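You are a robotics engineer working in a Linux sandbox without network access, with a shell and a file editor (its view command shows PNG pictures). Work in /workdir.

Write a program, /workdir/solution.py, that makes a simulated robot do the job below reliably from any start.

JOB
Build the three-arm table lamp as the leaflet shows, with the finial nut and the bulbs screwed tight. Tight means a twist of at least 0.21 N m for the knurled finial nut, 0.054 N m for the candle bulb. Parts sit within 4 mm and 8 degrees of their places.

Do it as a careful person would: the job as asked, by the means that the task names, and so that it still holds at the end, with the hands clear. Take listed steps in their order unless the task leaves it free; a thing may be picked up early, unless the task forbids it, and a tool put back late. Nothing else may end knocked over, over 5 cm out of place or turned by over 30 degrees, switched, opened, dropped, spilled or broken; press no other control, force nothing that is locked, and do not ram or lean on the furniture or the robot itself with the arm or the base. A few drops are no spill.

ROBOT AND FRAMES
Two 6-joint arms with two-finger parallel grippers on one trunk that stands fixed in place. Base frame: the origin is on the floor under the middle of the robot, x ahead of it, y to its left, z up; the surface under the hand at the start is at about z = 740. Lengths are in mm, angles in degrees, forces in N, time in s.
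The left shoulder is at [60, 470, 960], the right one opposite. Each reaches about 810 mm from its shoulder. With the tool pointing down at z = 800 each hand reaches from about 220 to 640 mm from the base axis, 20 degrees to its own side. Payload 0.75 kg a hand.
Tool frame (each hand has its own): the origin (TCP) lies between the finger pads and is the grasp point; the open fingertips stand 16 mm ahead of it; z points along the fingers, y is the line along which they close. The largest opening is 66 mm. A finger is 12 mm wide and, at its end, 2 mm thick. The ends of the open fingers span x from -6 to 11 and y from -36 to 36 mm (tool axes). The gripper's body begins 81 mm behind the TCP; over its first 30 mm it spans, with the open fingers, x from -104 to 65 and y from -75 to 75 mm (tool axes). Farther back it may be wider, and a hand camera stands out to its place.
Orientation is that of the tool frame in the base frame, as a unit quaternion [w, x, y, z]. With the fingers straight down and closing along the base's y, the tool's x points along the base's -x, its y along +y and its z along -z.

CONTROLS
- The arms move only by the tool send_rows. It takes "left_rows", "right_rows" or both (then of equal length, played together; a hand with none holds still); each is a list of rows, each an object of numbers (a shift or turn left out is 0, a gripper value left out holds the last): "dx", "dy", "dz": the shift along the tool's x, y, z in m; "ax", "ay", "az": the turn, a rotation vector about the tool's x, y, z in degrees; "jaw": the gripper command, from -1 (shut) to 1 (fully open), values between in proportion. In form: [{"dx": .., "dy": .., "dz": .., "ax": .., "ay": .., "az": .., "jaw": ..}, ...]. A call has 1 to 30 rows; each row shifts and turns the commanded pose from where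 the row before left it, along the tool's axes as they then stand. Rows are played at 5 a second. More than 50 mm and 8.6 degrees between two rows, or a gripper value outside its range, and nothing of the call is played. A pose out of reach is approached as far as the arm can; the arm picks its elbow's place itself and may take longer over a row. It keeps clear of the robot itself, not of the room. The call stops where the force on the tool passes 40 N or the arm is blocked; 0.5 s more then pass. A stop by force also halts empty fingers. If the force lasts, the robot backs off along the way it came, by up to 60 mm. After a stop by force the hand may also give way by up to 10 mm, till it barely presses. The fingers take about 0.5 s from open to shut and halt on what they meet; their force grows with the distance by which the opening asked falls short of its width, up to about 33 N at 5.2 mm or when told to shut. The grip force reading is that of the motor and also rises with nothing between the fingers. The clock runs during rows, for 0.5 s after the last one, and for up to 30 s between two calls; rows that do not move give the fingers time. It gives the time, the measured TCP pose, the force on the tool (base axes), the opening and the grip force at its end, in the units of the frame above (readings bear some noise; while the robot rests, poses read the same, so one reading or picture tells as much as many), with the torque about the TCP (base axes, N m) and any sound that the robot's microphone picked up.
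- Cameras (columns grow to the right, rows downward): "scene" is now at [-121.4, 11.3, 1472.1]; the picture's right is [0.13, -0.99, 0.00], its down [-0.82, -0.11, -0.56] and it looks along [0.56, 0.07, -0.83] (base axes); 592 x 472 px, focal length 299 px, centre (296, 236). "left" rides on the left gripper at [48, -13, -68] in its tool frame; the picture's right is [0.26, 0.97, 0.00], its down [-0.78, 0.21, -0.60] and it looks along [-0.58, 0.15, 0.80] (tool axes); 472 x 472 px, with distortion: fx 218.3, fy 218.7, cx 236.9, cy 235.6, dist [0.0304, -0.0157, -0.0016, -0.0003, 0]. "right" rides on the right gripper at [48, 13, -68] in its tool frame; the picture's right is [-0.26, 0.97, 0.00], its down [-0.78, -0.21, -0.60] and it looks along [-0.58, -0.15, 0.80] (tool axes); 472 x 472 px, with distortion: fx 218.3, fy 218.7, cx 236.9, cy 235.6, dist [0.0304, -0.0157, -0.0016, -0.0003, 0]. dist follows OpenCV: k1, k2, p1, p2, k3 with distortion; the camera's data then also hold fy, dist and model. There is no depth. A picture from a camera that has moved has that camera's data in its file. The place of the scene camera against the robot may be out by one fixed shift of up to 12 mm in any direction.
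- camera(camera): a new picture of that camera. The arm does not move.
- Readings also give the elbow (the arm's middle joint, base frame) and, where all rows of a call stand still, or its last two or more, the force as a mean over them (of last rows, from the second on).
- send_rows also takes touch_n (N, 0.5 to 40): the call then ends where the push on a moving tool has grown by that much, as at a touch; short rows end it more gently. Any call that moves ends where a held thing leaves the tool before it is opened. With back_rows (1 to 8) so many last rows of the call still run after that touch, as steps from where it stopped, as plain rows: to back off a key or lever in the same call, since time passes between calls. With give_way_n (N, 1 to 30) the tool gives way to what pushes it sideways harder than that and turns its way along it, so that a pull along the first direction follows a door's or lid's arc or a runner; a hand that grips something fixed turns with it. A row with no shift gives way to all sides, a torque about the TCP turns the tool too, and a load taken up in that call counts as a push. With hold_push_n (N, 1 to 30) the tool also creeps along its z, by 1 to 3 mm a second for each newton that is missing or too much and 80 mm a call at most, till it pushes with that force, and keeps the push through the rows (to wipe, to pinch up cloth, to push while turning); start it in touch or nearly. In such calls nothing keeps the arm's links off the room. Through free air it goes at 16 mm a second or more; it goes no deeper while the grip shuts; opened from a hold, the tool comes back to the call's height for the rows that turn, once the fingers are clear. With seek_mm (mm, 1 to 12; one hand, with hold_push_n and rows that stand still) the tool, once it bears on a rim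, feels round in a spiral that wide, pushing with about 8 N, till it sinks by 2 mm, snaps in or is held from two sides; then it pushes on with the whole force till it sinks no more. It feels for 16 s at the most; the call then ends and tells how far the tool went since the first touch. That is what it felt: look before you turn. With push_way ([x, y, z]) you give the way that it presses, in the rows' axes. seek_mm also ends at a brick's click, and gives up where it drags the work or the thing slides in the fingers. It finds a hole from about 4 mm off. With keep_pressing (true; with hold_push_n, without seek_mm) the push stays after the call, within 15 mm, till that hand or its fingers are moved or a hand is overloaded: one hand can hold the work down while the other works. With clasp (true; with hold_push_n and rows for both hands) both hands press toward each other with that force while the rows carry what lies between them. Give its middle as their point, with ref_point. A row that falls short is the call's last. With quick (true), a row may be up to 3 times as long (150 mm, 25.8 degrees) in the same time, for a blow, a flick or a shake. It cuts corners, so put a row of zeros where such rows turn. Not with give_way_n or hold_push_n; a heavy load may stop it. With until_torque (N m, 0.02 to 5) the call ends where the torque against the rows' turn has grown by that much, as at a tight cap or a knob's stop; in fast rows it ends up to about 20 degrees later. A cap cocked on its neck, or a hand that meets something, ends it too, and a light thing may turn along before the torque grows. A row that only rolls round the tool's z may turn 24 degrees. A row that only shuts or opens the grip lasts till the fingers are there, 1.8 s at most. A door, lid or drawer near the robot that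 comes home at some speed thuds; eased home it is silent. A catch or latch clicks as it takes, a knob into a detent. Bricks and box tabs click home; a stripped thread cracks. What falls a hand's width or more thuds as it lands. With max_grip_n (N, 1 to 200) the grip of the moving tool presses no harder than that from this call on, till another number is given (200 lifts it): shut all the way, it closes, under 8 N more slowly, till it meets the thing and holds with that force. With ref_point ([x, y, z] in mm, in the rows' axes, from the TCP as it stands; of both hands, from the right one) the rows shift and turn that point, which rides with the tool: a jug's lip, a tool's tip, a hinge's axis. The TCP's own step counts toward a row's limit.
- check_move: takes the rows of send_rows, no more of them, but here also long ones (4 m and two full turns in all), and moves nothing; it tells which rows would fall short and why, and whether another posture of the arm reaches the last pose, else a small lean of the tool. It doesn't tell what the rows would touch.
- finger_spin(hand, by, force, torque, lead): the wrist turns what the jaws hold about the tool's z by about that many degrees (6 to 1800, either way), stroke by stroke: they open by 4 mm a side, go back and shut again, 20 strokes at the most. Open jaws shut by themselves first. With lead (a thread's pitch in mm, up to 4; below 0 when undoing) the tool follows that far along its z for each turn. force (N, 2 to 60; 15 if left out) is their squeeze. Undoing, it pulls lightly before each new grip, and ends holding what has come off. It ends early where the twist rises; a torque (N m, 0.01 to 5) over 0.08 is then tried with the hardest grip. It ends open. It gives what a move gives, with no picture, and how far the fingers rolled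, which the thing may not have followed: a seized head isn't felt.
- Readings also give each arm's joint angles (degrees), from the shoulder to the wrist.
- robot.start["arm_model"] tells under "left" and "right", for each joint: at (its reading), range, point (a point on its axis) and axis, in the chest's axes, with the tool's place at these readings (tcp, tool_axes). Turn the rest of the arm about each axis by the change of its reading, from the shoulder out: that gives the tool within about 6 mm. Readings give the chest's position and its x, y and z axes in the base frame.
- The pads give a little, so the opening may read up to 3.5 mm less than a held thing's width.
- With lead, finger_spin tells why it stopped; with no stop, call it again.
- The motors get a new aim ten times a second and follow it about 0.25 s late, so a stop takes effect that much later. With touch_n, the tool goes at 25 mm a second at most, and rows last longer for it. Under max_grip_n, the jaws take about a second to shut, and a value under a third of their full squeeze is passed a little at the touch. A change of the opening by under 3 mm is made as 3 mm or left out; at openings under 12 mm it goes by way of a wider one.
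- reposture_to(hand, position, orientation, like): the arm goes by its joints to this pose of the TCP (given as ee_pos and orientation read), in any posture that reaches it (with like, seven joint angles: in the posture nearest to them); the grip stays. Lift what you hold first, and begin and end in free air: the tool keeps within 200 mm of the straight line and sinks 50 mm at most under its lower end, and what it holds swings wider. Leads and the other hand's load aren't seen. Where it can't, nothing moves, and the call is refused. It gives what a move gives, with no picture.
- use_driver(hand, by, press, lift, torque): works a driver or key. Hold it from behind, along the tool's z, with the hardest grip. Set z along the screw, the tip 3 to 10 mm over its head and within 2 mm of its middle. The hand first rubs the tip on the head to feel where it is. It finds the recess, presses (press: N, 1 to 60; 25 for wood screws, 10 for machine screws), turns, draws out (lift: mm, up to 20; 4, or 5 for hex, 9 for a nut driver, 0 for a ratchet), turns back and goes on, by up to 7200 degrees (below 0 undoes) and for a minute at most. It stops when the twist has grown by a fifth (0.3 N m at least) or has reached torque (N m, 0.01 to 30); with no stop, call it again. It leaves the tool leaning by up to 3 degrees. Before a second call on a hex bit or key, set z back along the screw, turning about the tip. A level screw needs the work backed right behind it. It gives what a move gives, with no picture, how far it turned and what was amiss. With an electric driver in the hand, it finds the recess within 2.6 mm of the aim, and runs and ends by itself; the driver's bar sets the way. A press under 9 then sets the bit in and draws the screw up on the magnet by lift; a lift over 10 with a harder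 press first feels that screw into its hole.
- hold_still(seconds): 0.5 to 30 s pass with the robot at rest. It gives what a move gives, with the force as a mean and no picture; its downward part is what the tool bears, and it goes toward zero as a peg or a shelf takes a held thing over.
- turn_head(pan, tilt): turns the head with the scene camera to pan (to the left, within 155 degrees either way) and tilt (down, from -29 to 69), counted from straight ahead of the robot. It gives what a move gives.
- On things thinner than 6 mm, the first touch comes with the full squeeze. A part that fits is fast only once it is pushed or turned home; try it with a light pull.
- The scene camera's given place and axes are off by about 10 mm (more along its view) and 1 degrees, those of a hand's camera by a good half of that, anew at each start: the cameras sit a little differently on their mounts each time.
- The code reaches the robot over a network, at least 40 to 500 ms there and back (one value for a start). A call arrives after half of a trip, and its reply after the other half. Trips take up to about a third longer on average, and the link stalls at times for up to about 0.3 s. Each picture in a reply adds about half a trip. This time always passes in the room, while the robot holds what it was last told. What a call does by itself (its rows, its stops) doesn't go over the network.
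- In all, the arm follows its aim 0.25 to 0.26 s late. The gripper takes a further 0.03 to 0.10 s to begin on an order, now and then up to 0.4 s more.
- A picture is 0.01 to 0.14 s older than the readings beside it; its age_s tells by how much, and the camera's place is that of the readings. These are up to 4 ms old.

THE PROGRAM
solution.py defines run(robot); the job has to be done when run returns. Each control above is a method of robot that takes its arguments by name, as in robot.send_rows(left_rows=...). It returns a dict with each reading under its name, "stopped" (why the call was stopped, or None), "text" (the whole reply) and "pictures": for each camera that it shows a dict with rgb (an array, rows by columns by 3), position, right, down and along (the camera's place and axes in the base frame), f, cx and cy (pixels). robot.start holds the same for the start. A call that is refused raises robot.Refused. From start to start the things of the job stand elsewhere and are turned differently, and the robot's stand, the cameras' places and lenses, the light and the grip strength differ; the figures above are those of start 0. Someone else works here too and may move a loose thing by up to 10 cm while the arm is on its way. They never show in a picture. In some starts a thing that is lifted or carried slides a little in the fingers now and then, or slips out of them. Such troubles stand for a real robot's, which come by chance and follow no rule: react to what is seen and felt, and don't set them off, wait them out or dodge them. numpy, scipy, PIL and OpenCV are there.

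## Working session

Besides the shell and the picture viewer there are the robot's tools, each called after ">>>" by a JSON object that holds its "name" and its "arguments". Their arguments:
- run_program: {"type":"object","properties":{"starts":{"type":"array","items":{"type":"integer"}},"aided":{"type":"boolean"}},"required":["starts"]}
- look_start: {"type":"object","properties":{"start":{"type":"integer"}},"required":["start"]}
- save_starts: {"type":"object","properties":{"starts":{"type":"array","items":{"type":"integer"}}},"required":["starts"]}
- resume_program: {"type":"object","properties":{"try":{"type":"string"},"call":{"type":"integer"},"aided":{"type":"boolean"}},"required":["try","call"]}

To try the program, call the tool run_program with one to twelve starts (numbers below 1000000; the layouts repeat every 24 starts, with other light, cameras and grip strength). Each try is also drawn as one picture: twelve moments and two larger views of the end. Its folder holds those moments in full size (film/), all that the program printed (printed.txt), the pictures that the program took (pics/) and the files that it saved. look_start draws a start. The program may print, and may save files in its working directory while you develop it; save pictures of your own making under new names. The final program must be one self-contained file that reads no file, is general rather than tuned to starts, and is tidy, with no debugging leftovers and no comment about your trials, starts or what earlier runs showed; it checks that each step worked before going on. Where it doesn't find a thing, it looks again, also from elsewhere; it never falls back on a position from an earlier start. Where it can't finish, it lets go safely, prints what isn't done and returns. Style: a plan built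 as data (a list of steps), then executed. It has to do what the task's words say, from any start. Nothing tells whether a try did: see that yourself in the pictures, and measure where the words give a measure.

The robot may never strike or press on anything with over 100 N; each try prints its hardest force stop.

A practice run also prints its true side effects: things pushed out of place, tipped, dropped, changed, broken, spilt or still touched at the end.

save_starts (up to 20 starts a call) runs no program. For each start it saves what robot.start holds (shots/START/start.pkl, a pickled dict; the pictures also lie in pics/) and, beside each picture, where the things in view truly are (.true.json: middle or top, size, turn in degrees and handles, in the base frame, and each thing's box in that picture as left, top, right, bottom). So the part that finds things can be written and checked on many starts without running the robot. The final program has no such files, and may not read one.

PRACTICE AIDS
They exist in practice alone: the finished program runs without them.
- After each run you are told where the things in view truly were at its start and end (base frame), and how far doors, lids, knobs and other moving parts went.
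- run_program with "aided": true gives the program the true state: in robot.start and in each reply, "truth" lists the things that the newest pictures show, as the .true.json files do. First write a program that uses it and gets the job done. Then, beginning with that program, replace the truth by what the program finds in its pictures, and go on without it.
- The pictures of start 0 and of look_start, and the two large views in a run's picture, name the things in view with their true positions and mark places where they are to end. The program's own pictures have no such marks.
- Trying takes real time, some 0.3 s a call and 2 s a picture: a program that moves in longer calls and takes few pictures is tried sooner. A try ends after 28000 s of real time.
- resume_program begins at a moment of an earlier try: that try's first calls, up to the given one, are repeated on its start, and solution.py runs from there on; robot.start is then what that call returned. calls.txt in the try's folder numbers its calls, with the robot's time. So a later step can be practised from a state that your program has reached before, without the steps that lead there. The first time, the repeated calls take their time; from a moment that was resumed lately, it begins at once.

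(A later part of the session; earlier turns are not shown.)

```bash
cd /workdir/dev; cat src/55_grasp* src/60_planner*
```

```text
# ------------------------------------------------------------------ choosing grasps

@dataclass
class Grip:
    """The fingers take a part at this height on its axis, with their tips so far beyond."""
    height: float
    depth: float
    width: float
    force: float = 200.0
    give: float = 4.0       # how far the arm may press on where the part is held up, without turning it in the fingers


GRIPS = dict(stem=Grip(18, 10, 40, give=3), bead=Grip(15, 9, 39.5, give=2.3), hub=Grip(16, 8, 54.8),
             arm=Grip(0, 0, 11), cover=Grip(5, 3.3, 47), nut=Grip(5.5, 3.3, 28), pan=Grip(7, 3.8, 58.4),
             sleeve=Grip(20, 6, 29, 22), bulb=Grip(35, 5.5, 33.5, 16), shade=Grip(46, 8, 54.6, 22))
FINGERTIP = np.array([3.3, 0, 16.3])
SPINS = np.arange(0, 360, 10)


@functools.cache
def grasps_of(kind):
    """The tool's poses in a part's frame: a row for each lean of the hand, a column for each turn about the part."""
    grip, leans = GRIPS[kind], np.arange(-135, 136, 7.5)
    if kind == "arm":
        leans, flips = np.repeat(np.arange(-15, 41, 5), 2), np.tile([0, 180], 12)
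        grasps = shift(1.5, 0, 0.3 + 0.085 * np.abs(leans)) @ spin(Y, leans) @ spin(Z, flips) @ spin(X, 180) @ shift(-FINGERTIP)
        return grasps[hand_gap(carried(inverse(grasps), SHAPES[kind].skin), FULL_OPENING).min(1) > 3, None]
    lowest = 1.6 + grip.depth * np.cos(np.radians(leans)) + 5 * np.abs(np.sin(np.radians(leans)))
    leans, heights = leans[lowest < grip.height + 3], np.maximum(grip.height, lowest)[lowest < grip.height + 3]
    grasps = shift(0, 0, heights) @ spin(Y, leans) @ spin(X, 180) @ shift(UP * grip.depth - FINGERTIP)
    return spin(Z, SPINS) @ grasps[:, None]


@dataclass
class Goal:
    """Where a part is to go."""
    host: Part
    seat: np.ndarray
    entry: float = 0.0      # how far above its seat it meets the host
    period: float = 10.0    # it may be turned about its axis by any multiple of this
    turn: float = 0.0       # how far it is screwed on before it is let go

    @property
    def pose(self):
        return self.seat if self.host is None else self.host.pose @ self.seat

    def tool(self, part, height, aim=(0, 0, 0)):
        """The tool's pose at which it holds the part so high above here."""
        return shift(aim) @ raised(self.pose, height) @ inverse(part.seat)

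    def offset(self, part):
        """From here to the part."""
        return (part.pose - self.pose)[:3, 3]


def raised(T, height):
    return shift(0, 0, height) @ T


def backed(T, distance):
    return T @ shift(0, 0, -np.asarray(distance, float))


def withdrawn(T, hand):
    """Off an upright part that a hand has gripped from above, leaning toward its shoulder to stay within reach."""
    tips, lean = carried(T, FINGERTIP), 15 * unit(np.cross(UP, hand.arm.shoulder - T[..., :3, 3]))
    return from_step(np.concatenate([tips, lean], -1)) @ shift(-tips) @ backed(T, 55)


def taking(T, lift=45):
    """The poses by which a hand takes a part at T, and how much closer than usual it may come to things in each."""
    return [(backed(T, 65), 0), (backed(T, 30), 0), (raised(T, 5), 0), (T, 5), (raised(T, lift / 2), 0), (raised(T, lift), 0)]


def giving(T, goal):
    """The same for putting it down."""
    poses = [(raised(T, height), 0) for height in (goal.entry + 32, goal.entry + 6, goal.entry / 2 + 5, 5)] + [(T, 5)]
    if goal.turn:
        turns = np.linspace(0, goal.turn, int(abs(goal.turn) / 25) + 2)[1:]
        poses += [(turned_about(goal.pose[:3, 3], turn) @ T, 5) for turn in turns]
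    return poses + [(backed(poses[-1][0], distance), 0) for distance in (20, 50)]


def strain(joints):
    """How awkward postures are: a stretched elbow, a straight wrist, a joint near its end."""
    near_end = np.maximum(0, 12 - np.minimum(joints - JOINT_RANGE[0], JOINT_RANGE[1] - joints))
    return np.nan_to_num(near_end @ [0.5, 0.5, 1.2, 0.5, 1.2, 0.4], nan=np.inf)


class Ways:
    """What it costs each hand to go through a row of poses, for a table of grasps."""

    def __init__(self, hands, stops, width, obstacles, lean_cost, shunned):
        poses, self.slack = np.stack([pose for pose, _ in stops], -3), np.array([slack for _, slack in stops])
        dislike = lean_cost * angle_between(poses[..., 0, :3, Z], -UP)
        for T in shunned:
            alike = (length(poses[..., :3, 3] - T[:3, 3]) < 20) & (np.sum(poses[..., :3, :3] * T[:3, :3], (-1, -2)) > 2.8)
            dislike += 12 * alike.any(-1)
        self.width, self.obstacles, self.known = width, obstacles, {}
        self.joints = {hand: hand.arm.joints_for(poses) for hand in hands}
        self.least = {}
        for hand, joints in self.joints.items():
            jumps = np.abs(np.diff(joints, axis=-2)).max((-1, -2)) > 50
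            self.least[hand] = np.where(jumps, np.inf, strain(joints).max(-1) + dislike)

    def costs(self, hand, row):
        """The cost of each grasp in a row of the table, and the opening that suits it."""
        if (hand, row) not in self.known:
            costs, openings = np.full(self.least[hand].shape[1], np.inf), np.zeros(self.least[hand].shape[1])
            worth_trying = np.isfinite(self.least[hand][row])
            for room, extra in ((8, 0), (4, 7)):
                if worth_trying.any():
                    joints, opening = self.joints[hand][row, worth_trying], min(self.width + 2 * room, FULL_OPENING)
                    gaps = self.obstacles.gap(hand.arm, joints.reshape(-1, 6), opening, enough=10)
                    gaps = (gaps.reshape(joints.shape[:2]) + self.slack).min(1)
                    tight = np.where(gaps > -1, 0.6 * np.maximum(0, 9 - gaps) ** 2, np.inf)
                    tried = self.least[hand][row, worth_trying] + tight + extra
                    openings[np.flatnonzero(worth_trying)[tried < costs[worth_trying]]] = opening
                    costs[worth_trying] = np.minimum(costs[worth_trying], tried)
                    worth_trying[worth_trying] = (tight > 7) & (opening - 8 > self.width)
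            self.known[hand, row] = costs, openings
        return self.known[hand, row]


@dataclass
class Transfer:
    """How a hand takes a part and puts it down."""
    cost: float = np.inf
    hand: Hand = None
    grasp: np.ndarray = None
    spin: float = 0.0       # the part's turn about its axis at the goal
    openings: tuple = ()


def best_transfer(grasps, take, give, period, ceiling=np.inf):
    """The cheapest grasp that serves at both ends.  Without a way to take the part, it is in the hand already."""
    spins = SPINS[:grasps.shape[1]]
    mismatch = np.where((spins - spins[:, None]) % period == 0, 0, np.inf)
    rows = [(least.min() + (take.least[hand][row].min() if take else 0), hand, row)
            for hand in give.least for row, least in enumerate(give.least[hand])]
    best = Transfer(ceiling)
    for least, hand, row in sorted(rows, key=lambda entry: entry[0]):
        if least >= best.cost:
            break
        first, first_opening = take.costs(hand, row) if take else (np.where(spins == 0, 0, np.inf), 0 * spins)
        if first.min() < best.cost:
            last, last_opening = give.costs(hand, row)
            total = first[:, None] + last + mismatch
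            a, b = np.unravel_index(total.argmin(), total.shape)
            if total[a, b] < best.cost:
                best = Transfer(total[a, b], hand, grasps[row, a], spins[b] - spins[a], (first_opening[a], last_opening[b]))
    return best if best.hand else Transfer()


# ------------------------------------------------------------------ planning

# For each part: what it is mounted on, where it sits there, and how far above that it meets its host.
HOLE, SOCKET = 18.0, 82.0
MOUNTS = dict(stem=("foot", (0, 0, 36), 124), bead=("foot", (0, 0, 72), 88), hub=("foot", (0, 0, 102), 58),
              arm=("hub", (HOLE, 0, 27), 20.8), cover=("foot", (0, 0, 136), 24), nut=("foot", (0, 0, 158), 2),
              pan=("arm", (SOCKET, 0, 10), 34), sleeve=("arm", (SOCKET, 0, 13.4), 30.6),
              bulb=("arm", (SOCKET, 0, 39.3), 4.7), shade=("arm", (SOCKET, 0, 13.4), 87))
THIRDS, FACINGS = np.array([0, 120, 240]), np.arange(0, 120, 5)
FOOT_RADIUS, LAMP_RADIUS = 66.0, 116.0
EASY_TRANSFER, STOPOVER_COST = 40.0, 25.0


def excess(value, easy, limit):
    """A cost that begins where a value is no longer easy, and is 10 at its limit."""
    return 10 * np.maximum(0, (value - easy) / (limit - easy)) ** 3


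def level_distance(points, others):
    """From each of the points to the nearest of the others, as seen from above."""
    return cKDTree(others[:, :2]).query(points[..., :2])[0]


def girth(part):
    return length((part.skin - part.middle)[:, :2]).max()


class Planner:
    """Chooses hands, grasps and places.  It moves nothing."""

    def __init__(self, room, hands):
        self.room, self.hands = room, hands
        self.foot = room.of_kind("foot")[0]
        self.shunned = []       # tool poses at which something went wrong

    def spans(self, points):
        """How far the points are from each hand's shoulder, as seen from above."""
        return length((points[..., None, :] - [hand.arm.shoulder for hand in self.hands])[..., :2])

    def nearest_hand(self, point):
        return self.hands[self.spans(point).argmin()]

    def loose(self):
        return [part for part in self.room.besides([self.foot]) if part.host is None]

    # Where the lamp is built.

    def facing_costs(self, sites):
        """For each site and each bearing of the lamp's arms, how hard the sockets are to reach."""
        spans = self.spans(sites[..., None, None, :] + (HOLE + SOCKET) * spin(Z, FACINGS[:, None] + THIRDS)[..., :3, X])
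        return (excess(spans.min(-1), 500, 548) + 0.2 * excess(spans.max(-1), 640, 760) + 0.002 * spans.min(-1)).sum(-1)

    def lane(self, sites):
        return np.linspace(self.foot.pose[:3, 3], sites, 12, axis=-2)

    def blocks(self, part, sites, radius):
        """Whether a part is in the foot's lane to each site, or within a radius of the site."""
        gaps = length((self.lane(sites) - part.middle)[..., :2]) - girth(part)
        return (gaps.min(-1) < FOOT_RADIUS + 8) | (gaps[..., -1] < radius)

    def site(self):
        """Where the foot should stand for a hand to reach the nut and each bulb from straight above."""
        sites = grid_over((320, -260), (600, 260), 6, MAT_TOP).reshape(-1, 3)
        sites = sites[self.room.mat.depth(sites) > 35]
        spans, low = self.spans(sites), self.room.fixed[self.room.fixed[:, Z] < MAT_TOP + 60]
        costs = (self.facing_costs(sites).min(-1) + excess(spans.min(-1), 500, 548) + excess(spans[:, 1], 540, 620)
                 + excess(-self.room.mat.depth(sites), -FOOT_RADIUS - 5, -42)
                 + excess(-level_distance(self.lane(sites), low).min(-1), -FOOT_RADIUS - 30, -FOOT_RADIUS - 8)
                 + 0.01 * length(sites - self.foot.pose[:3, 3])
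                 + sum(1.5 * self.blocks(part, sites, LAMP_RADIUS) for part in self.loose() if part.kind != "arm"))
        return sites[costs.argmin()]

    def built_at(self, site):
        """Points on the lamp as it will stand at the site with its arms."""
        poses = dict(foot=shift(site) @ spin(Z, FACINGS[self.facing_costs(site).argmin(), None]))
        for kind in ("hub", "nut", "arm", "pan"):
            host, seat, _ = MOUNTS[kind]
            poses[kind] = poses[host] @ spin(Z, THIRDS if kind == "arm" else 0) @ shift(seat)
        return np.vstack([points for kind in poses for points in carried(poses[kind], SHAPES[kind].skin)])

    def later_points(self, part, site):
        """What will stand round a part once the lamp has its arms."""
        gone = [part, *self.room.family(self.foot), *self.room.of_kind("arm"), *self.room.of_kind("hub")]
        return np.vstack([self.room.points(gone), self.built_at(site)])

    def later_cost(self, part, pose, site):
        """How hard it will be to take the part from this pose then."""
        hands = [self.nearest_hand(site)] if part.kind == "nut" else self.hands
        ways = self.ways_to_take(part, pose, Obstacles(self.later_points(part, site), self.room.headroom), hands, part.kind == "nut")
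        return best_transfer(grasps_of(part.kind), ways, ways, 360, 100).cost / 2

    def in_the_way(self, part, site):
        """Whether a loose part would be hard to take once the lamp has its arms."""
        at_risk = part.kind == "nut" or part.kind not in ("hub", "arm") and self.blocks(part, site, 280)
        return at_risk and self.later_cost(part, part.pose, site) > 15

    def place_aside(self, part, site):
        """A place on the mat where the part is out of the way and easy to take."""
        swept = carried(shift(self.lane(site)), self.foot.shape.skin[::9])
        taken, options = np.vstack([self.room.points([part]), self.built_at(site), *swept]), []
        hands = [self.spans(site).argmin()] if part.kind == "nut" else [0, 1]
        for goal in self.free_places(part, taken, lambda spots: 0.02 * length(spots - site) + 0.01 * length(
                spots - part.middle) + excess(self.spans(spots)[:, hands].min(-1), 510, 610)):
            later = self.later_cost(part, goal.pose, site)
            if later < 14:
                options.append((later + min(self.direct(part, goal).cost, EASY_TRANSFER + STOPOVER_COST), goal))
                if options[-1][0] < 20 or len(options) == 5:
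                    break
        if not options:
            raise Trouble(f"no room to set the {part.kind} aside")
        return min(options, key=lambda option: option[0])[1]

    def free_places(self, part, taken, dislike):
        """Places on the mat that are clear of the taken points, the better ones first."""
        spots = grid_over((215, -450), (660, 450), 10, MAT_TOP).reshape(-1, 3)
        seats = [] if part.kind == "bulb" else [np.eye(4)]
        if part.kind == "bulb" or part.pose[Z, Z] < 0.5 and part.kind != "pan":
            lying = shift(0, 0, part.shape.box[1, X]) @ spin(Z, SPINS[::9]) @ spin(Y, 90) @ shift(-part.shape.middle)
            seats += list(lying)
        radius = length(carried(seats[-1], part.shape.skin)[:, :2]).max()
        room = level_distance(spots, taken[::3]) - radius
        costs = np.where((room > 10) & (self.room.mat.depth(spots) > radius + 6), dislike(spots) + excess(-room, -50, -10), np.inf)
        for _ in range(24):
            if np.isfinite(costs.min()):
                spot = spots[costs.argmin()]
                costs[length(spots - spot) < 35] = np.inf
                yield from (Goal(None, shift(spot) @ seat) for seat in seats)

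    # Where the parts go.

    def mounted(self, kind):
        return [part for part in self.room.family(self.foot) if part.kind == kind]

    def spare(self, kind):
        """The parts of a kind that are still to be mounted, or the one that is in a hand."""
        spare = [part for part in self.room.of_kind(kind) if part not in self.mounted(kind)]
        return [part for part in spare if part.host in self.hands] or spare

    def goals(self, kind):
        """The places on the lamp that may be filled next by a part of this kind."""
        host_kind, seat, entry = MOUNTS[kind]
        hosts, mounted = self.mounted(host_kind), self.mounted(kind)
        if host_kind == "arm":
            supply = self.nearest_hand(np.mean([part.middle for part in self.spare(kind)], 0))
            free = [arm for arm in hosts if not any(part.host is arm for part in mounted)]
            return [Goal(max(free, key=lambda arm: length(carried(arm.pose, seat) - supply.arm.shoulder)), shift(seat), entry)]
        if kind == "arm":
            return [Goal(hosts[0], spin(Z, turn) @ shift(seat), entry, 360) for turn in THIRDS
                    if all(abs(wrapped(turn - bearing(arm.seat[:3, 3]))) > 60 for arm in mounted)]
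        if kind == "hub":
            return [Goal(self.foot, shift(seat) @ spin(Z, self.turn_to_face(self.foot)), entry, 120)]
        return [Goal(self.foot, shift(seat), entry, turn=-220 if kind == "nut" else 0)]

    def turn_to_face(self, part):
        """How far a part on the lamp's rod is from the bearing at which the hands reach all sockets best."""
        costs = self.facing_costs(self.foot.pose[:3, 3])
        return wrapped(FACINGS[costs.argmin()] - bearing(part.pose[:3, X]), 120)

    def choose(self, kind):
        """The easiest of the spare parts of a kind, with its goal and what taking it there costs."""
        return min([(self.direct(part, goal).cost, part, goal) for part in self.spare(kind) for goal in self.goals(kind)],
                   key=lambda option: option[0])

    def turn_for_arm(self):
        """How far to turn the hub so that the next arm goes in easily."""
        hub, costs = self.mounted("hub")[0], {}
        seat = hub.seat
        for turn in (0, -30, 30, -60, 60, -90, 90, -120, 120):
            if min(costs.values(), default=np.inf) > 18 + abs(turn) / 20:
                hub.seat = seat @ spin(Z, turn)
                costs[turn] = self.choose("arm")[0] + (turn != 0) * (12 + abs(turn) / 20)
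        hub.seat = seat
        return min(costs, key=costs.get)

    # How they get there.

    def ways_to_take(self, part, pose, obstacles, hands=None, upright=False):
        return Ways(hands or self.hands, taking(pose @ grasps_of(part.kind)), GRIPS[part.kind].width, obstacles,
                    0.9 if upright else 0.08, self.shunned)

    def ways_to_give(self, part, goal, grasps, hands):
        return Ways(hands, giving(goal.pose @ grasps, goal), GRIPS[part.kind].width, self.room.obstacles([part]),
                    1.5 if goal.turn else 0.04, self.shunned)

    def direct(self, part, goal, ceiling=np.inf):
        """The best transfer of a part, from the hand or from where it lies, straight to a goal."""
        if part.host in self.hands:
            grasps = spin(Z, SPINS)[None] @ inverse(part.seat)
            return best_transfer(grasps, None, self.ways_to_give(part, goal, grasps, [part.host]), goal.period, ceiling)
        grasps, take = grasps_of(part.kind), self.ways_to_take(part, part.pose, self.room.obstacles([part]))
        return best_transfer(grasps, take, self.ways_to_give(part, goal, grasps, self.hands), goal.period, ceiling)

    def next_leg(self, part, goal):
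        """How to move a part toward a goal, and where to: there, or to a place where it can be taken anew."""
        best, leg = self.direct(part, goal), goal
        if best.cost > EASY_TRANSFER and part.kind != "arm":
            grasps, obstacles, total = grasps_of(part.kind), self.room.obstacles([part]), best.cost
            give = self.ways_to_give(part, goal, grasps, self.hands)
            hands = self.spans(part.middle).argmin(), self.spans(goal.pose[:3, 3]).argmin()
            for stop in self.free_places(part, self.room.points([part]), lambda spots: excess(
                    self.spans(spots)[:, hands], 480, 680).sum(1) + 0.01 * length(spots - part.middle)):
                first = self.direct(part, stop, total - STOPOVER_COST)
                if first.hand:
                    take = self.ways_to_take(part, stop.pose, obstacles)
                    second = best_transfer(grasps, take, give, goal.period, total - STOPOVER_COST - first.cost)
                    if second.hand:
                        best, leg, total = first, stop, first.cost + second.cost + STOPOVER_COST
                if total < STOPOVER_COST + EASY_TRANSFER and leg is not goal:
                    break
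        if not best.hand:
            raise Trouble(f"no way to bring the {part.kind} to its place")
        return best, leg

    def handle(self, handles, moved, motions):
        """By which of the handles, and how, a hand can take part of the lamp through a row of motions."""
        obstacles, options = self.room.obstacles(self.room.family(moved)), []
        for part in handles:
            T, width = part.pose @ grasps_of(part.kind), GRIPS[part.kind].width
            take = Ways(self.hands, taking(T)[:4], width, self.room.obstacles([part]), 0.08, self.shunned)
            stops = [*(motion @ T for motion in motions[::4]), backed(motions[-1] @ T, 50)]
            move = Ways(self.hands, [(pose, 0) for pose in stops], width, obstacles, 0, [])
            options.append((part, best_transfer(grasps_of(part.kind), take, move, 360)))
        part, transfer = min(options, key=lambda option: option[1].cost)
        if not transfer.hand:
            raise Trouble(f"no way to move the {moved.kind}")
        return part, transfer

    def stroke(self, part):
        """The best clockwise stroke on an upright part: the hand, the grasp that begins it, and its arc."""
        grasps, obstacles, options = grasps_of(part.kind), self.room.obstacles([part]), []
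        grasps = grasps[grasps[:, 0, Z, Z] < -0.85]
        T, counts = shift(part.pose[:3, 3]) @ grasps, np.arange(1, 29)
        runs = (np.arange(len(SPINS))[:, None] - np.r_[0, counts]) % len(SPINS)
        for hand in self.hands:
            ways = Ways([hand], [(T, 7), (withdrawn(T, hand), 0)], GRIPS[part.kind].width, obstacles, 0.8, [])
            for row, joints in enumerate(ways.joints[hand][:, :, 0]):
                costs = ways.costs(hand, row)[0][runs]
                smooth = np.abs(np.diff(joints[runs], axis=1)).max(-1) < 40
                costs = np.maximum.accumulate(np.where(smooth, np.maximum(costs[:, 1:], costs[:, :1]), np.inf), 1) + 400 / counts
                first, count = np.unravel_index(costs.argmin(), costs.shape)
                options.append((costs.min(), hand, grasps[row, first], SPINS[counts[count]]))
        cost, *best = min(options, key=lambda option: option[0])
        if cost > 150:
            raise Trouble(f"no hand can turn the {part.kind}")
        return best

    # Where to look from.

    def viewpoint(self, hand, goal, T):
        """A pose near T from which the camera sees the goal past the held part, and not as it will on the way down."""
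        part, view, entry = hand.load, hand.view, carried(goal.pose, UP * goal.entry)
        marks = goal.host.skin[np.argsort(length(goal.host.skin - entry))[:150:3]]
        offsets = np.array(list(itertools.product(range(-44, 45, 22), range(-44, 45, 22), (0, 25))))
        joints = hand.arm.joints_for(shift(offsets) @ T)
        usable = strain(joints) < max(4, strain(hand.arm.joints_for(T)))
        usable[usable] = self.room.obstacles([part]).gap(hand.arm, joints[usable], hand.opening, part.seat_skin) > 12
        eye = carried(T @ inverse(view.tool), view.eye) - entry
        worth = np.minimum(angle_between(eye + offsets, eye - 25 * UP), 28) / 28 - 0.004 * length(offsets)
        for k in np.flatnonzero(usable):
            points = carried(view.tool @ inverse(T), marks - offsets[k])
            worth[k] += 2 * np.mean(view.shows(view.pixels(points)) & ~hidden(view.eye, points, part.shape, view.tool @ part.seat))
        return shift(offsets[np.where(usable, worth, -1).argmax()]) @ T if usable.any() else T

    def outlooks(self, hand, point, count, distance=150):
        """Postures from which the camera sees a point from different sides."""
        leans = np.arange(-45, 46, 15)[:, None]
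        poses = (shift(point) @ spin(Z, SPINS[::3]) @ spin(Y, leans + 180) @ shift(0.45 * distance, 0, -distance)).reshape(-1, 4, 4)
        joints = hand.arm.joints_for(poses)
        joints = joints[strain(joints) < 4]
        if len(joints):
            joints = joints[self.room.obstacles().gap(hand.arm, joints, FULL_OPENING) > 25]
        eyes, chosen = hand.arm.camera(joints, hand.arm.errors)[:, :3, 3], []
        worth = 150 - angle_between(eyes - point, UP)
        for _ in range(min(count, len(joints))):
            chosen.append(np.argmax(worth - 0.08 * effort(joints, joints[chosen[-1]] if chosen else hand.joints)))
            worth = np.minimum(worth, length(eyes - eyes[chosen[-1]]))
        return joints[chosen]
```

```bash
cd /workdir/dev; sed -n 1,290p src/70_job.py
```

```text
# ------------------------------------------------------------------ handling the parts

# Joint angles, the same for either arm: well above the table, and from which the cameras see all of it.
PARKED = np.array([0.0, -22.0, 108.0, 0.0, 94.0, 0.0])
SURVEY = np.array([[17, -5, 119, -35, 51, -132], [25, 27, 69, -32, 95, -71], [36, 8, 98, -29, 85, -69],
                   [16, 43, 36, 23, 114, -50], [-25, -4, 111, 37, 85, -4], [30, 22, 70, 18, 82, -7],
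                   [59, -10, 112, -20, 86, 7], [44, 13, 84, -8, 74, 25], [26, 32, 65, 37, 98, 27],
                   [22, 21, 88, 61, 50, 77], [24, 39, 51, 41, 87, 99], [34, 10, 96, 33, 48, 138]], float)
NEARBY = leaps_along((X, (-9, 0, 9)), (Y, (-9, 0, 9)))
SLIDES = leaps_along((X, (-5, 0, 5)), (Z, (-5, 0, 5)), (4, (-14, 0, 14)))
SEEN, WELL_SEEN = 0.2, 0.36     # shares of a part's lines that must show
PECKS, PECK_STEP = 18, 2.8


def pinch(part):
    """The frame in the tool at which the fingers grip a part."""
    return shift(FINGERTIP - UP * GRIPS[part.kind].depth)


def visible(part):
    """Which of the six ways to move show in a picture; a ball's tilt doesn't."""
    return np.array([1, 1, 1] + [part.kind != "bead"] * 3)


class Hunch:
    """The odds of a seat being so far from where it was seen.  A camera judges least well along its line of sight."""

    PLAY = 1.1

    def __init__(self, line_of_sight):
        self.places, along = grid_over((-6, -6), (6.1, 6.1), 0.25), unit(line_of_sight * [1, 1, 0])
        self.odds = (5 + (self.places @ along / 1.5) ** 2 + (self.places @ np.cross(UP, along) / 0.9) ** 2) ** -3.5

    def likeliest(self):
        return self.places.reshape(-1, 3)[ndimage.gaussian_filter(self.odds, 3).argmax()]

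    def rule_out(self, place):
        self.odds *= 1 - 0.9 * ramp(length(self.places - place), self.PLAY + 0.4, self.PLAY - 0.4)


class Worker:
    """Finds, takes and puts down parts, and checks each of these by sight and feel."""

    def __init__(self, robot):
        self.hands = [Hand(robot, side) for side in ("left", "right")]
        self.room = self.planner = self.foot = None
        self.attempt = None     # the tool pose at which a hand last set out to take or leave something

    # Getting about.

    def swing(self, hand, joints, opening=None):
        obstacles, load = self.room.obstacles([hand.load]), hand.load and hand.load.seat_skin
        hand.swing(plan_route(hand.arm, hand.joints, joints, lambda way: obstacles.gap(hand.arm, way, hand.opening, load)),
                   opening)

    def park(self, hand):
        if effort(hand.joints, PARKED) > 40:
            self.swing(hand, PARKED)

    def travel(self, hand, joints, opening=None):
        """Takes a hand to a posture, with the other one out of its way."""
        if np.isnan(joints).any():
            raise Trouble(f"the {hand.side} hand can't reach there")
        self.park(self.hands[hand is self.hands[0]])
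        self.swing(hand, joints, opening)

    def back_out(self, hand, speed=0.4):
        way_out, hand.way_out = hand.way_out, None
        if way_out is not None:
            hand.glide(way_out, speed)

    # Looking.

    def look_from(self, hand, postures):
        views = []
        for joints in postures:
            try:
                self.travel(hand, joints, None if hand.load else FULL_OPENING)
            except Trouble:
                continue
            views.append(hand.look())
        return views

    def search(self, part):
        """Looks for a part that isn't where it was: first near there, then all over the table."""
        near = np.array([*part.middle[:2], MAT_TOP])
        hand = self.planner.nearest_hand(near)
        views = self.look_from(hand, self.planner.outlooks(hand, near, 5, 290 if part is self.foot else 190))
        family = self.room.family(part)
        found = fit(family, views, shift(part.middle), [2, 2, 1.5, 1, 1, 2], self.room.besides(family))
        if found.support > WELL_SEEN:
            part.lost = False
            return
        for patch, enough in (((near - 150, near + 150), WELL_SEEN + 0.05), (WORK_SPACE, 0)):
            if patch is WORK_SPACE:
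                views += [view for hand in self.hands for view in self.look_from(hand, SURVEY)]
            found = Volume(views, self.room.mat, *patch).find([part.kind], self.room.besides(family), self.room.fixed, [RESTS])
            if found and found[0].support > enough:
                part.put(found[0].pose, None)
                part.lost = False
                if part is self.foot:
                    self.locate_lamp(nearest_views(views, part.middle, 5)[::-1], part.middle, turns=range(-60, 60, 8))
                return
        raise Trouble(f"the {part.kind} isn't to be found")

    def locate(self, part, views):
        """Measures a part that lies on the table."""
        afloat, standing = self.room.mat.afloat(part), abs(part.pose[Z, Z]) > 0.995
        if abs(afloat) < 2.5:
            part.move(shift(0, 0, -afloat))
        tilt, turn = (0.3, 3 * (part.kind in ("hub", "arm"))) if standing else (4, 5)
        spread, family = [3, 3, 0.8 if abs(afloat) < 2.5 else 3, tilt, tilt, turn], self.room.family(part)
        found = best_fit(family, views, shift(part.middle), spread, self.room.besides(family), NEARBY, WELL_SEEN)
        if found.support < SEEN:
            part.lost = True
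            raise Trouble(f"the {part.kind} isn't where it was")
        part.move(found.motion)
        part.support = found.support

    def locate_lamp(self, views, point, host=None, turns=()):
        """Measures the lamp, most exactly at this point, and then the host's play on it."""
        self.foot.move(shift(0, 0, MAT_TOP - self.foot.pose[Z, 3]))
        lamp, axes = self.room.family(self.foot), shift(point)
        turning = 1.5 if any(part.kind == "hub" for part in lamp) else 0
        leaps = [to_step(inverse(axes) @ turned_about(self.foot.middle, turn) @ axes) for turn in turns]
        found = best_fit(lamp, views, axes, [2, 2, 1, 0.3, 0.3, turning], self.room.besides(lamp),
                         [*leaps, *NEARBY], WELL_SEEN + 0.05 if leaps else SEEN + 0.05)
        if found.support < SEEN:
            self.foot.lost = True
            raise Trouble("the lamp isn't where it was")
        self.foot.move(axes @ from_step(found.step * [1, 1, 1, 0, 0, 1]) @ inverse(axes))
        if host not in (None, self.foot):
            family = self.room.family(host)
            spread = [0.4, 0.4, 0.4, 0.8, 0.8, 2] if host.kind == "hub" else [0.3, 0.3, 0.4, 0, 0.4, 1.5]
            host.move(fit(family, views, host.pose, spread, self.room.besides(family), (3, 1.5, 1.2)).motion)

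    def note_load(self, hand, view, spread):
        """Measures how the held part sits in the fingers, and notes how it looks there."""
        part, others = hand.load, self.room.besides([hand.load])
        part.move(fit([part], [view], hand.pose @ pinch(part), visible(part) * spread, others, (5, 2.5, 1.2)).motion)
        hand.tracing = Tracing(part, view, others)

    def examine(self, hand):
        """Looks whether the held part has slid in the fingers, and how far.  Returns the picture."""
        part, view = hand.load, hand.look()
        if hand.opening < GRIPS[part.kind].width * 0.6:
            raise Trouble(f"the {part.kind} has left the fingers")
        axes, others, unmoved = hand.pose @ pinch(part), self.room.besides([part]), hand.tracing.kept(view)
        if unmoved < 0.7:
            spread, leaps = visible(part) * [2.5, 0.5, 2.5, 1, 5, 1], visible(part) * SLIDES
            found = best_fit([hand.tracing], [view], axes, spread, others, leaps, 0.6 * hand.tracing.support)
            if found.support / hand.tracing.support < 0.4 > unmoved:
                found = best_fit([part], [view], axes, spread, others, leaps, 1)
            elif found.support / hand.tracing.support < unmoved + 0.1:
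                return view
            part.move(found.motion)
            self.note_load(hand, view, 0.25 * np.abs(found.step))
        return view

    # Taking and putting down.

    def close_on(self, part, transfer):
        """Comes up to a part, measuring it on the way, and grips it."""
        hand, grip, views = transfer.hand, GRIPS[part.kind], []
        self.attempt = part.pose @ transfer.grasp
        self.travel(hand, hand.arm.joints_for(backed(self.attempt, 65)), transfer.openings[0])
        hand.way_out = hand.pose
        for distance in (30, 10, 0):
            views.append(hand.look())
            if part in self.room.family(self.foot):
                self.locate_lamp(views[-2:], carried(part.pose, UP * grip.height), part)
            else:
                self.locate(part, views)
            hand.glide(backed(part.pose @ transfer.grasp, distance), free=distance > 0)
        hand.shut(grip.force)
        if not -5 < hand.opening - grip.width < 3.5:
            hand.open(transfer.openings[0])
            raise Trouble(f"the fingers didn't close on the {part.kind}")

    def take(self, part, transfer):
        hand = transfer.hand
        self.close_on(part, transfer)
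        miss = to_step(inverse(hand.pose @ pinch(part)) @ part.pose @ transfer.grasp @ pinch(part))
        centred = from_step(miss * [1, 0, 1, 0, 1, 0])      # the fingers have pushed it to their middle
        part.seat, part.host = pinch(part) @ centred @ inverse(transfer.grasp @ pinch(part)), hand
        hand.load, hand.way_out = part, raised(hand.pose, 45)
        self.note_load(hand, hand.look(), [0.7, 0.4, 0.7, 0.7, 1.5, 0.7])
        self.back_out(hand, 0.15)
        self.examine(hand)

    def let_go(self, hand, opening):
        hand.glide(hand.pose, free=False)
        hand.open(opening)
        hand.load, hand.way_out = None, backed(hand.pose, 50)
        self.back_out(hand)

    def set_down(self, hand, goal, opening):
        """Puts the held part on the mat."""
        part = hand.load
        self.travel(hand, hand.arm.joints_for(goal.tool(part, 32)))
        self.examine(hand)
        hand.way_out = hand.pose
        hand.glide(goal.tool(part, 10))
        hand.glide(goal.tool(part, -3), 0.12, free=False)
        self.examine(hand)
        if goal.offset(part)[Z] > 4.5:
            raise Trouble(f"the {part.kind} doesn't come down to the mat")
        part.put(shift(goal.offset(part) * [1, 1, 0]) @ goal.pose, None)
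        self.let_go(hand, opening)
        self.locate(part, [hand.look()])

    def put_on(self, hand, goal, opening):
        """Lowers the held part onto its seat on the lamp, feeling for it round where it is seen."""
        part, views = hand.load, []

        def measure():
            views.append(self.examine(hand))
            self.locate_lamp(views[:1] + views[1:][-1:], carried(goal.pose, UP * goal.entry), goal.host)

        self.travel(hand, hand.arm.joints_for(self.planner.viewpoint(hand, goal, goal.tool(part, goal.entry + 32))))
        measure()
        hand.glide(goal.tool(part, goal.entry + 28))
        hunch = Hunch(part.middle - hand.camera[:3, 3])
        for count in range(PECKS):
            hand.way_out, aim = goal.tool(part, goal.entry + 24), hunch.likeliest()
            for above in (13, 5):
                hand.glide(goal.tool(part, goal.entry + above, aim))
                if count % 3 == 0:
                    measure()
            entered = self.peck(hand, goal, aim)
            landing = goal.offset(part) * [1, 1, 0]
            if self.catch_thread(hand, goal) if goal.turn else entered and self.push_home(hand, goal, landing):
                break
            hunch.rule_out(landing)
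        else:
            raise Trouble(f"the {part.kind} won't go on")
        part.put(goal.pose, goal.host)
        self.let_go(hand, opening)
        self.confirm(part, hand.look())

    def peck(self, hand, goal, aim):
        """Lowers the held part by small steps till it is held up.  Returns whether it has gone past the entry."""
        part, lags = hand.load, []
        for target in np.arange(goal.offset(part)[Z] - PECK_STEP, goal.entry - 20, -PECK_STEP):
            hand.glide(goal.tool(part, target, aim), 0.12, free=False)
            height = goal.offset(part)[Z]
            lags.append(height - target)
            if height < goal.entry - 4.5 or lags[-1] - min(lags) > GRIPS[part.kind].give:
                break
        return height < max(goal.entry - 4.5, goal.entry / 2 + 0.5)

    def push_home(self, hand, goal, landing):
        """Slides a part that has entered down to its seat, or else off again.  Returns whether it is home."""
        part = hand.load
        for target in [*np.arange(goal.entry - 22, 8, -45), -3.5]:
            hand.glide(goal.tool(part, target, landing), 0.15, free=False)
            self.examine(hand)
            if goal.offset(part)[Z] > (target + 8 if target > 0 else min(4, goal.entry / 2 + 0.5)):
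                hand.glide(goal.tool(part, goal.entry + 13, landing), 0.2, free=False)
                return False
        return True

    def catch_thread(self, hand, goal):
        """Turns the held part on, and tries it with a light pull.  Turns it back if it has come along."""
        centre = hand.load.pose[:3, 3]
        hand.twirl(centre, goal.turn, -2.5, 0.4)
        rest = hand.pose
        hand.glide(raised(rest, 7.5), 0.12, free=False)
        if (hand.pose - rest)[Z, 3] < 3.2:
            return True
        hand.glide(raised(rest, 14), 0.2)
        hand.twirl(centre, -goal.turn, free=True)
        return False

    def confirm(self, part, view):
        """Checks that a part which has been let go sits on its seat."""
        self.locate_lamp([view], part.middle, part.host)
        turning = 2 * (part.kind in ("hub", "arm"))
        found = fit([part], [view], part.pose, [1.5, 1.5, 2, 2, 2, turning], self.room.besides([part]))
        if found.support < SEEN:
            part.lost = True
            raise Trouble(f"the {part.kind} isn't seen on its seat")
        part.move(turned_about(part.pose[:3, 3], found.step[5]))

    def bring(self, part, goal):
        """Takes a part to its goal, by way of the mat if no one grasp serves at both ends."""
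        for _ in range(3):
            if part.host not in self.hands:
```

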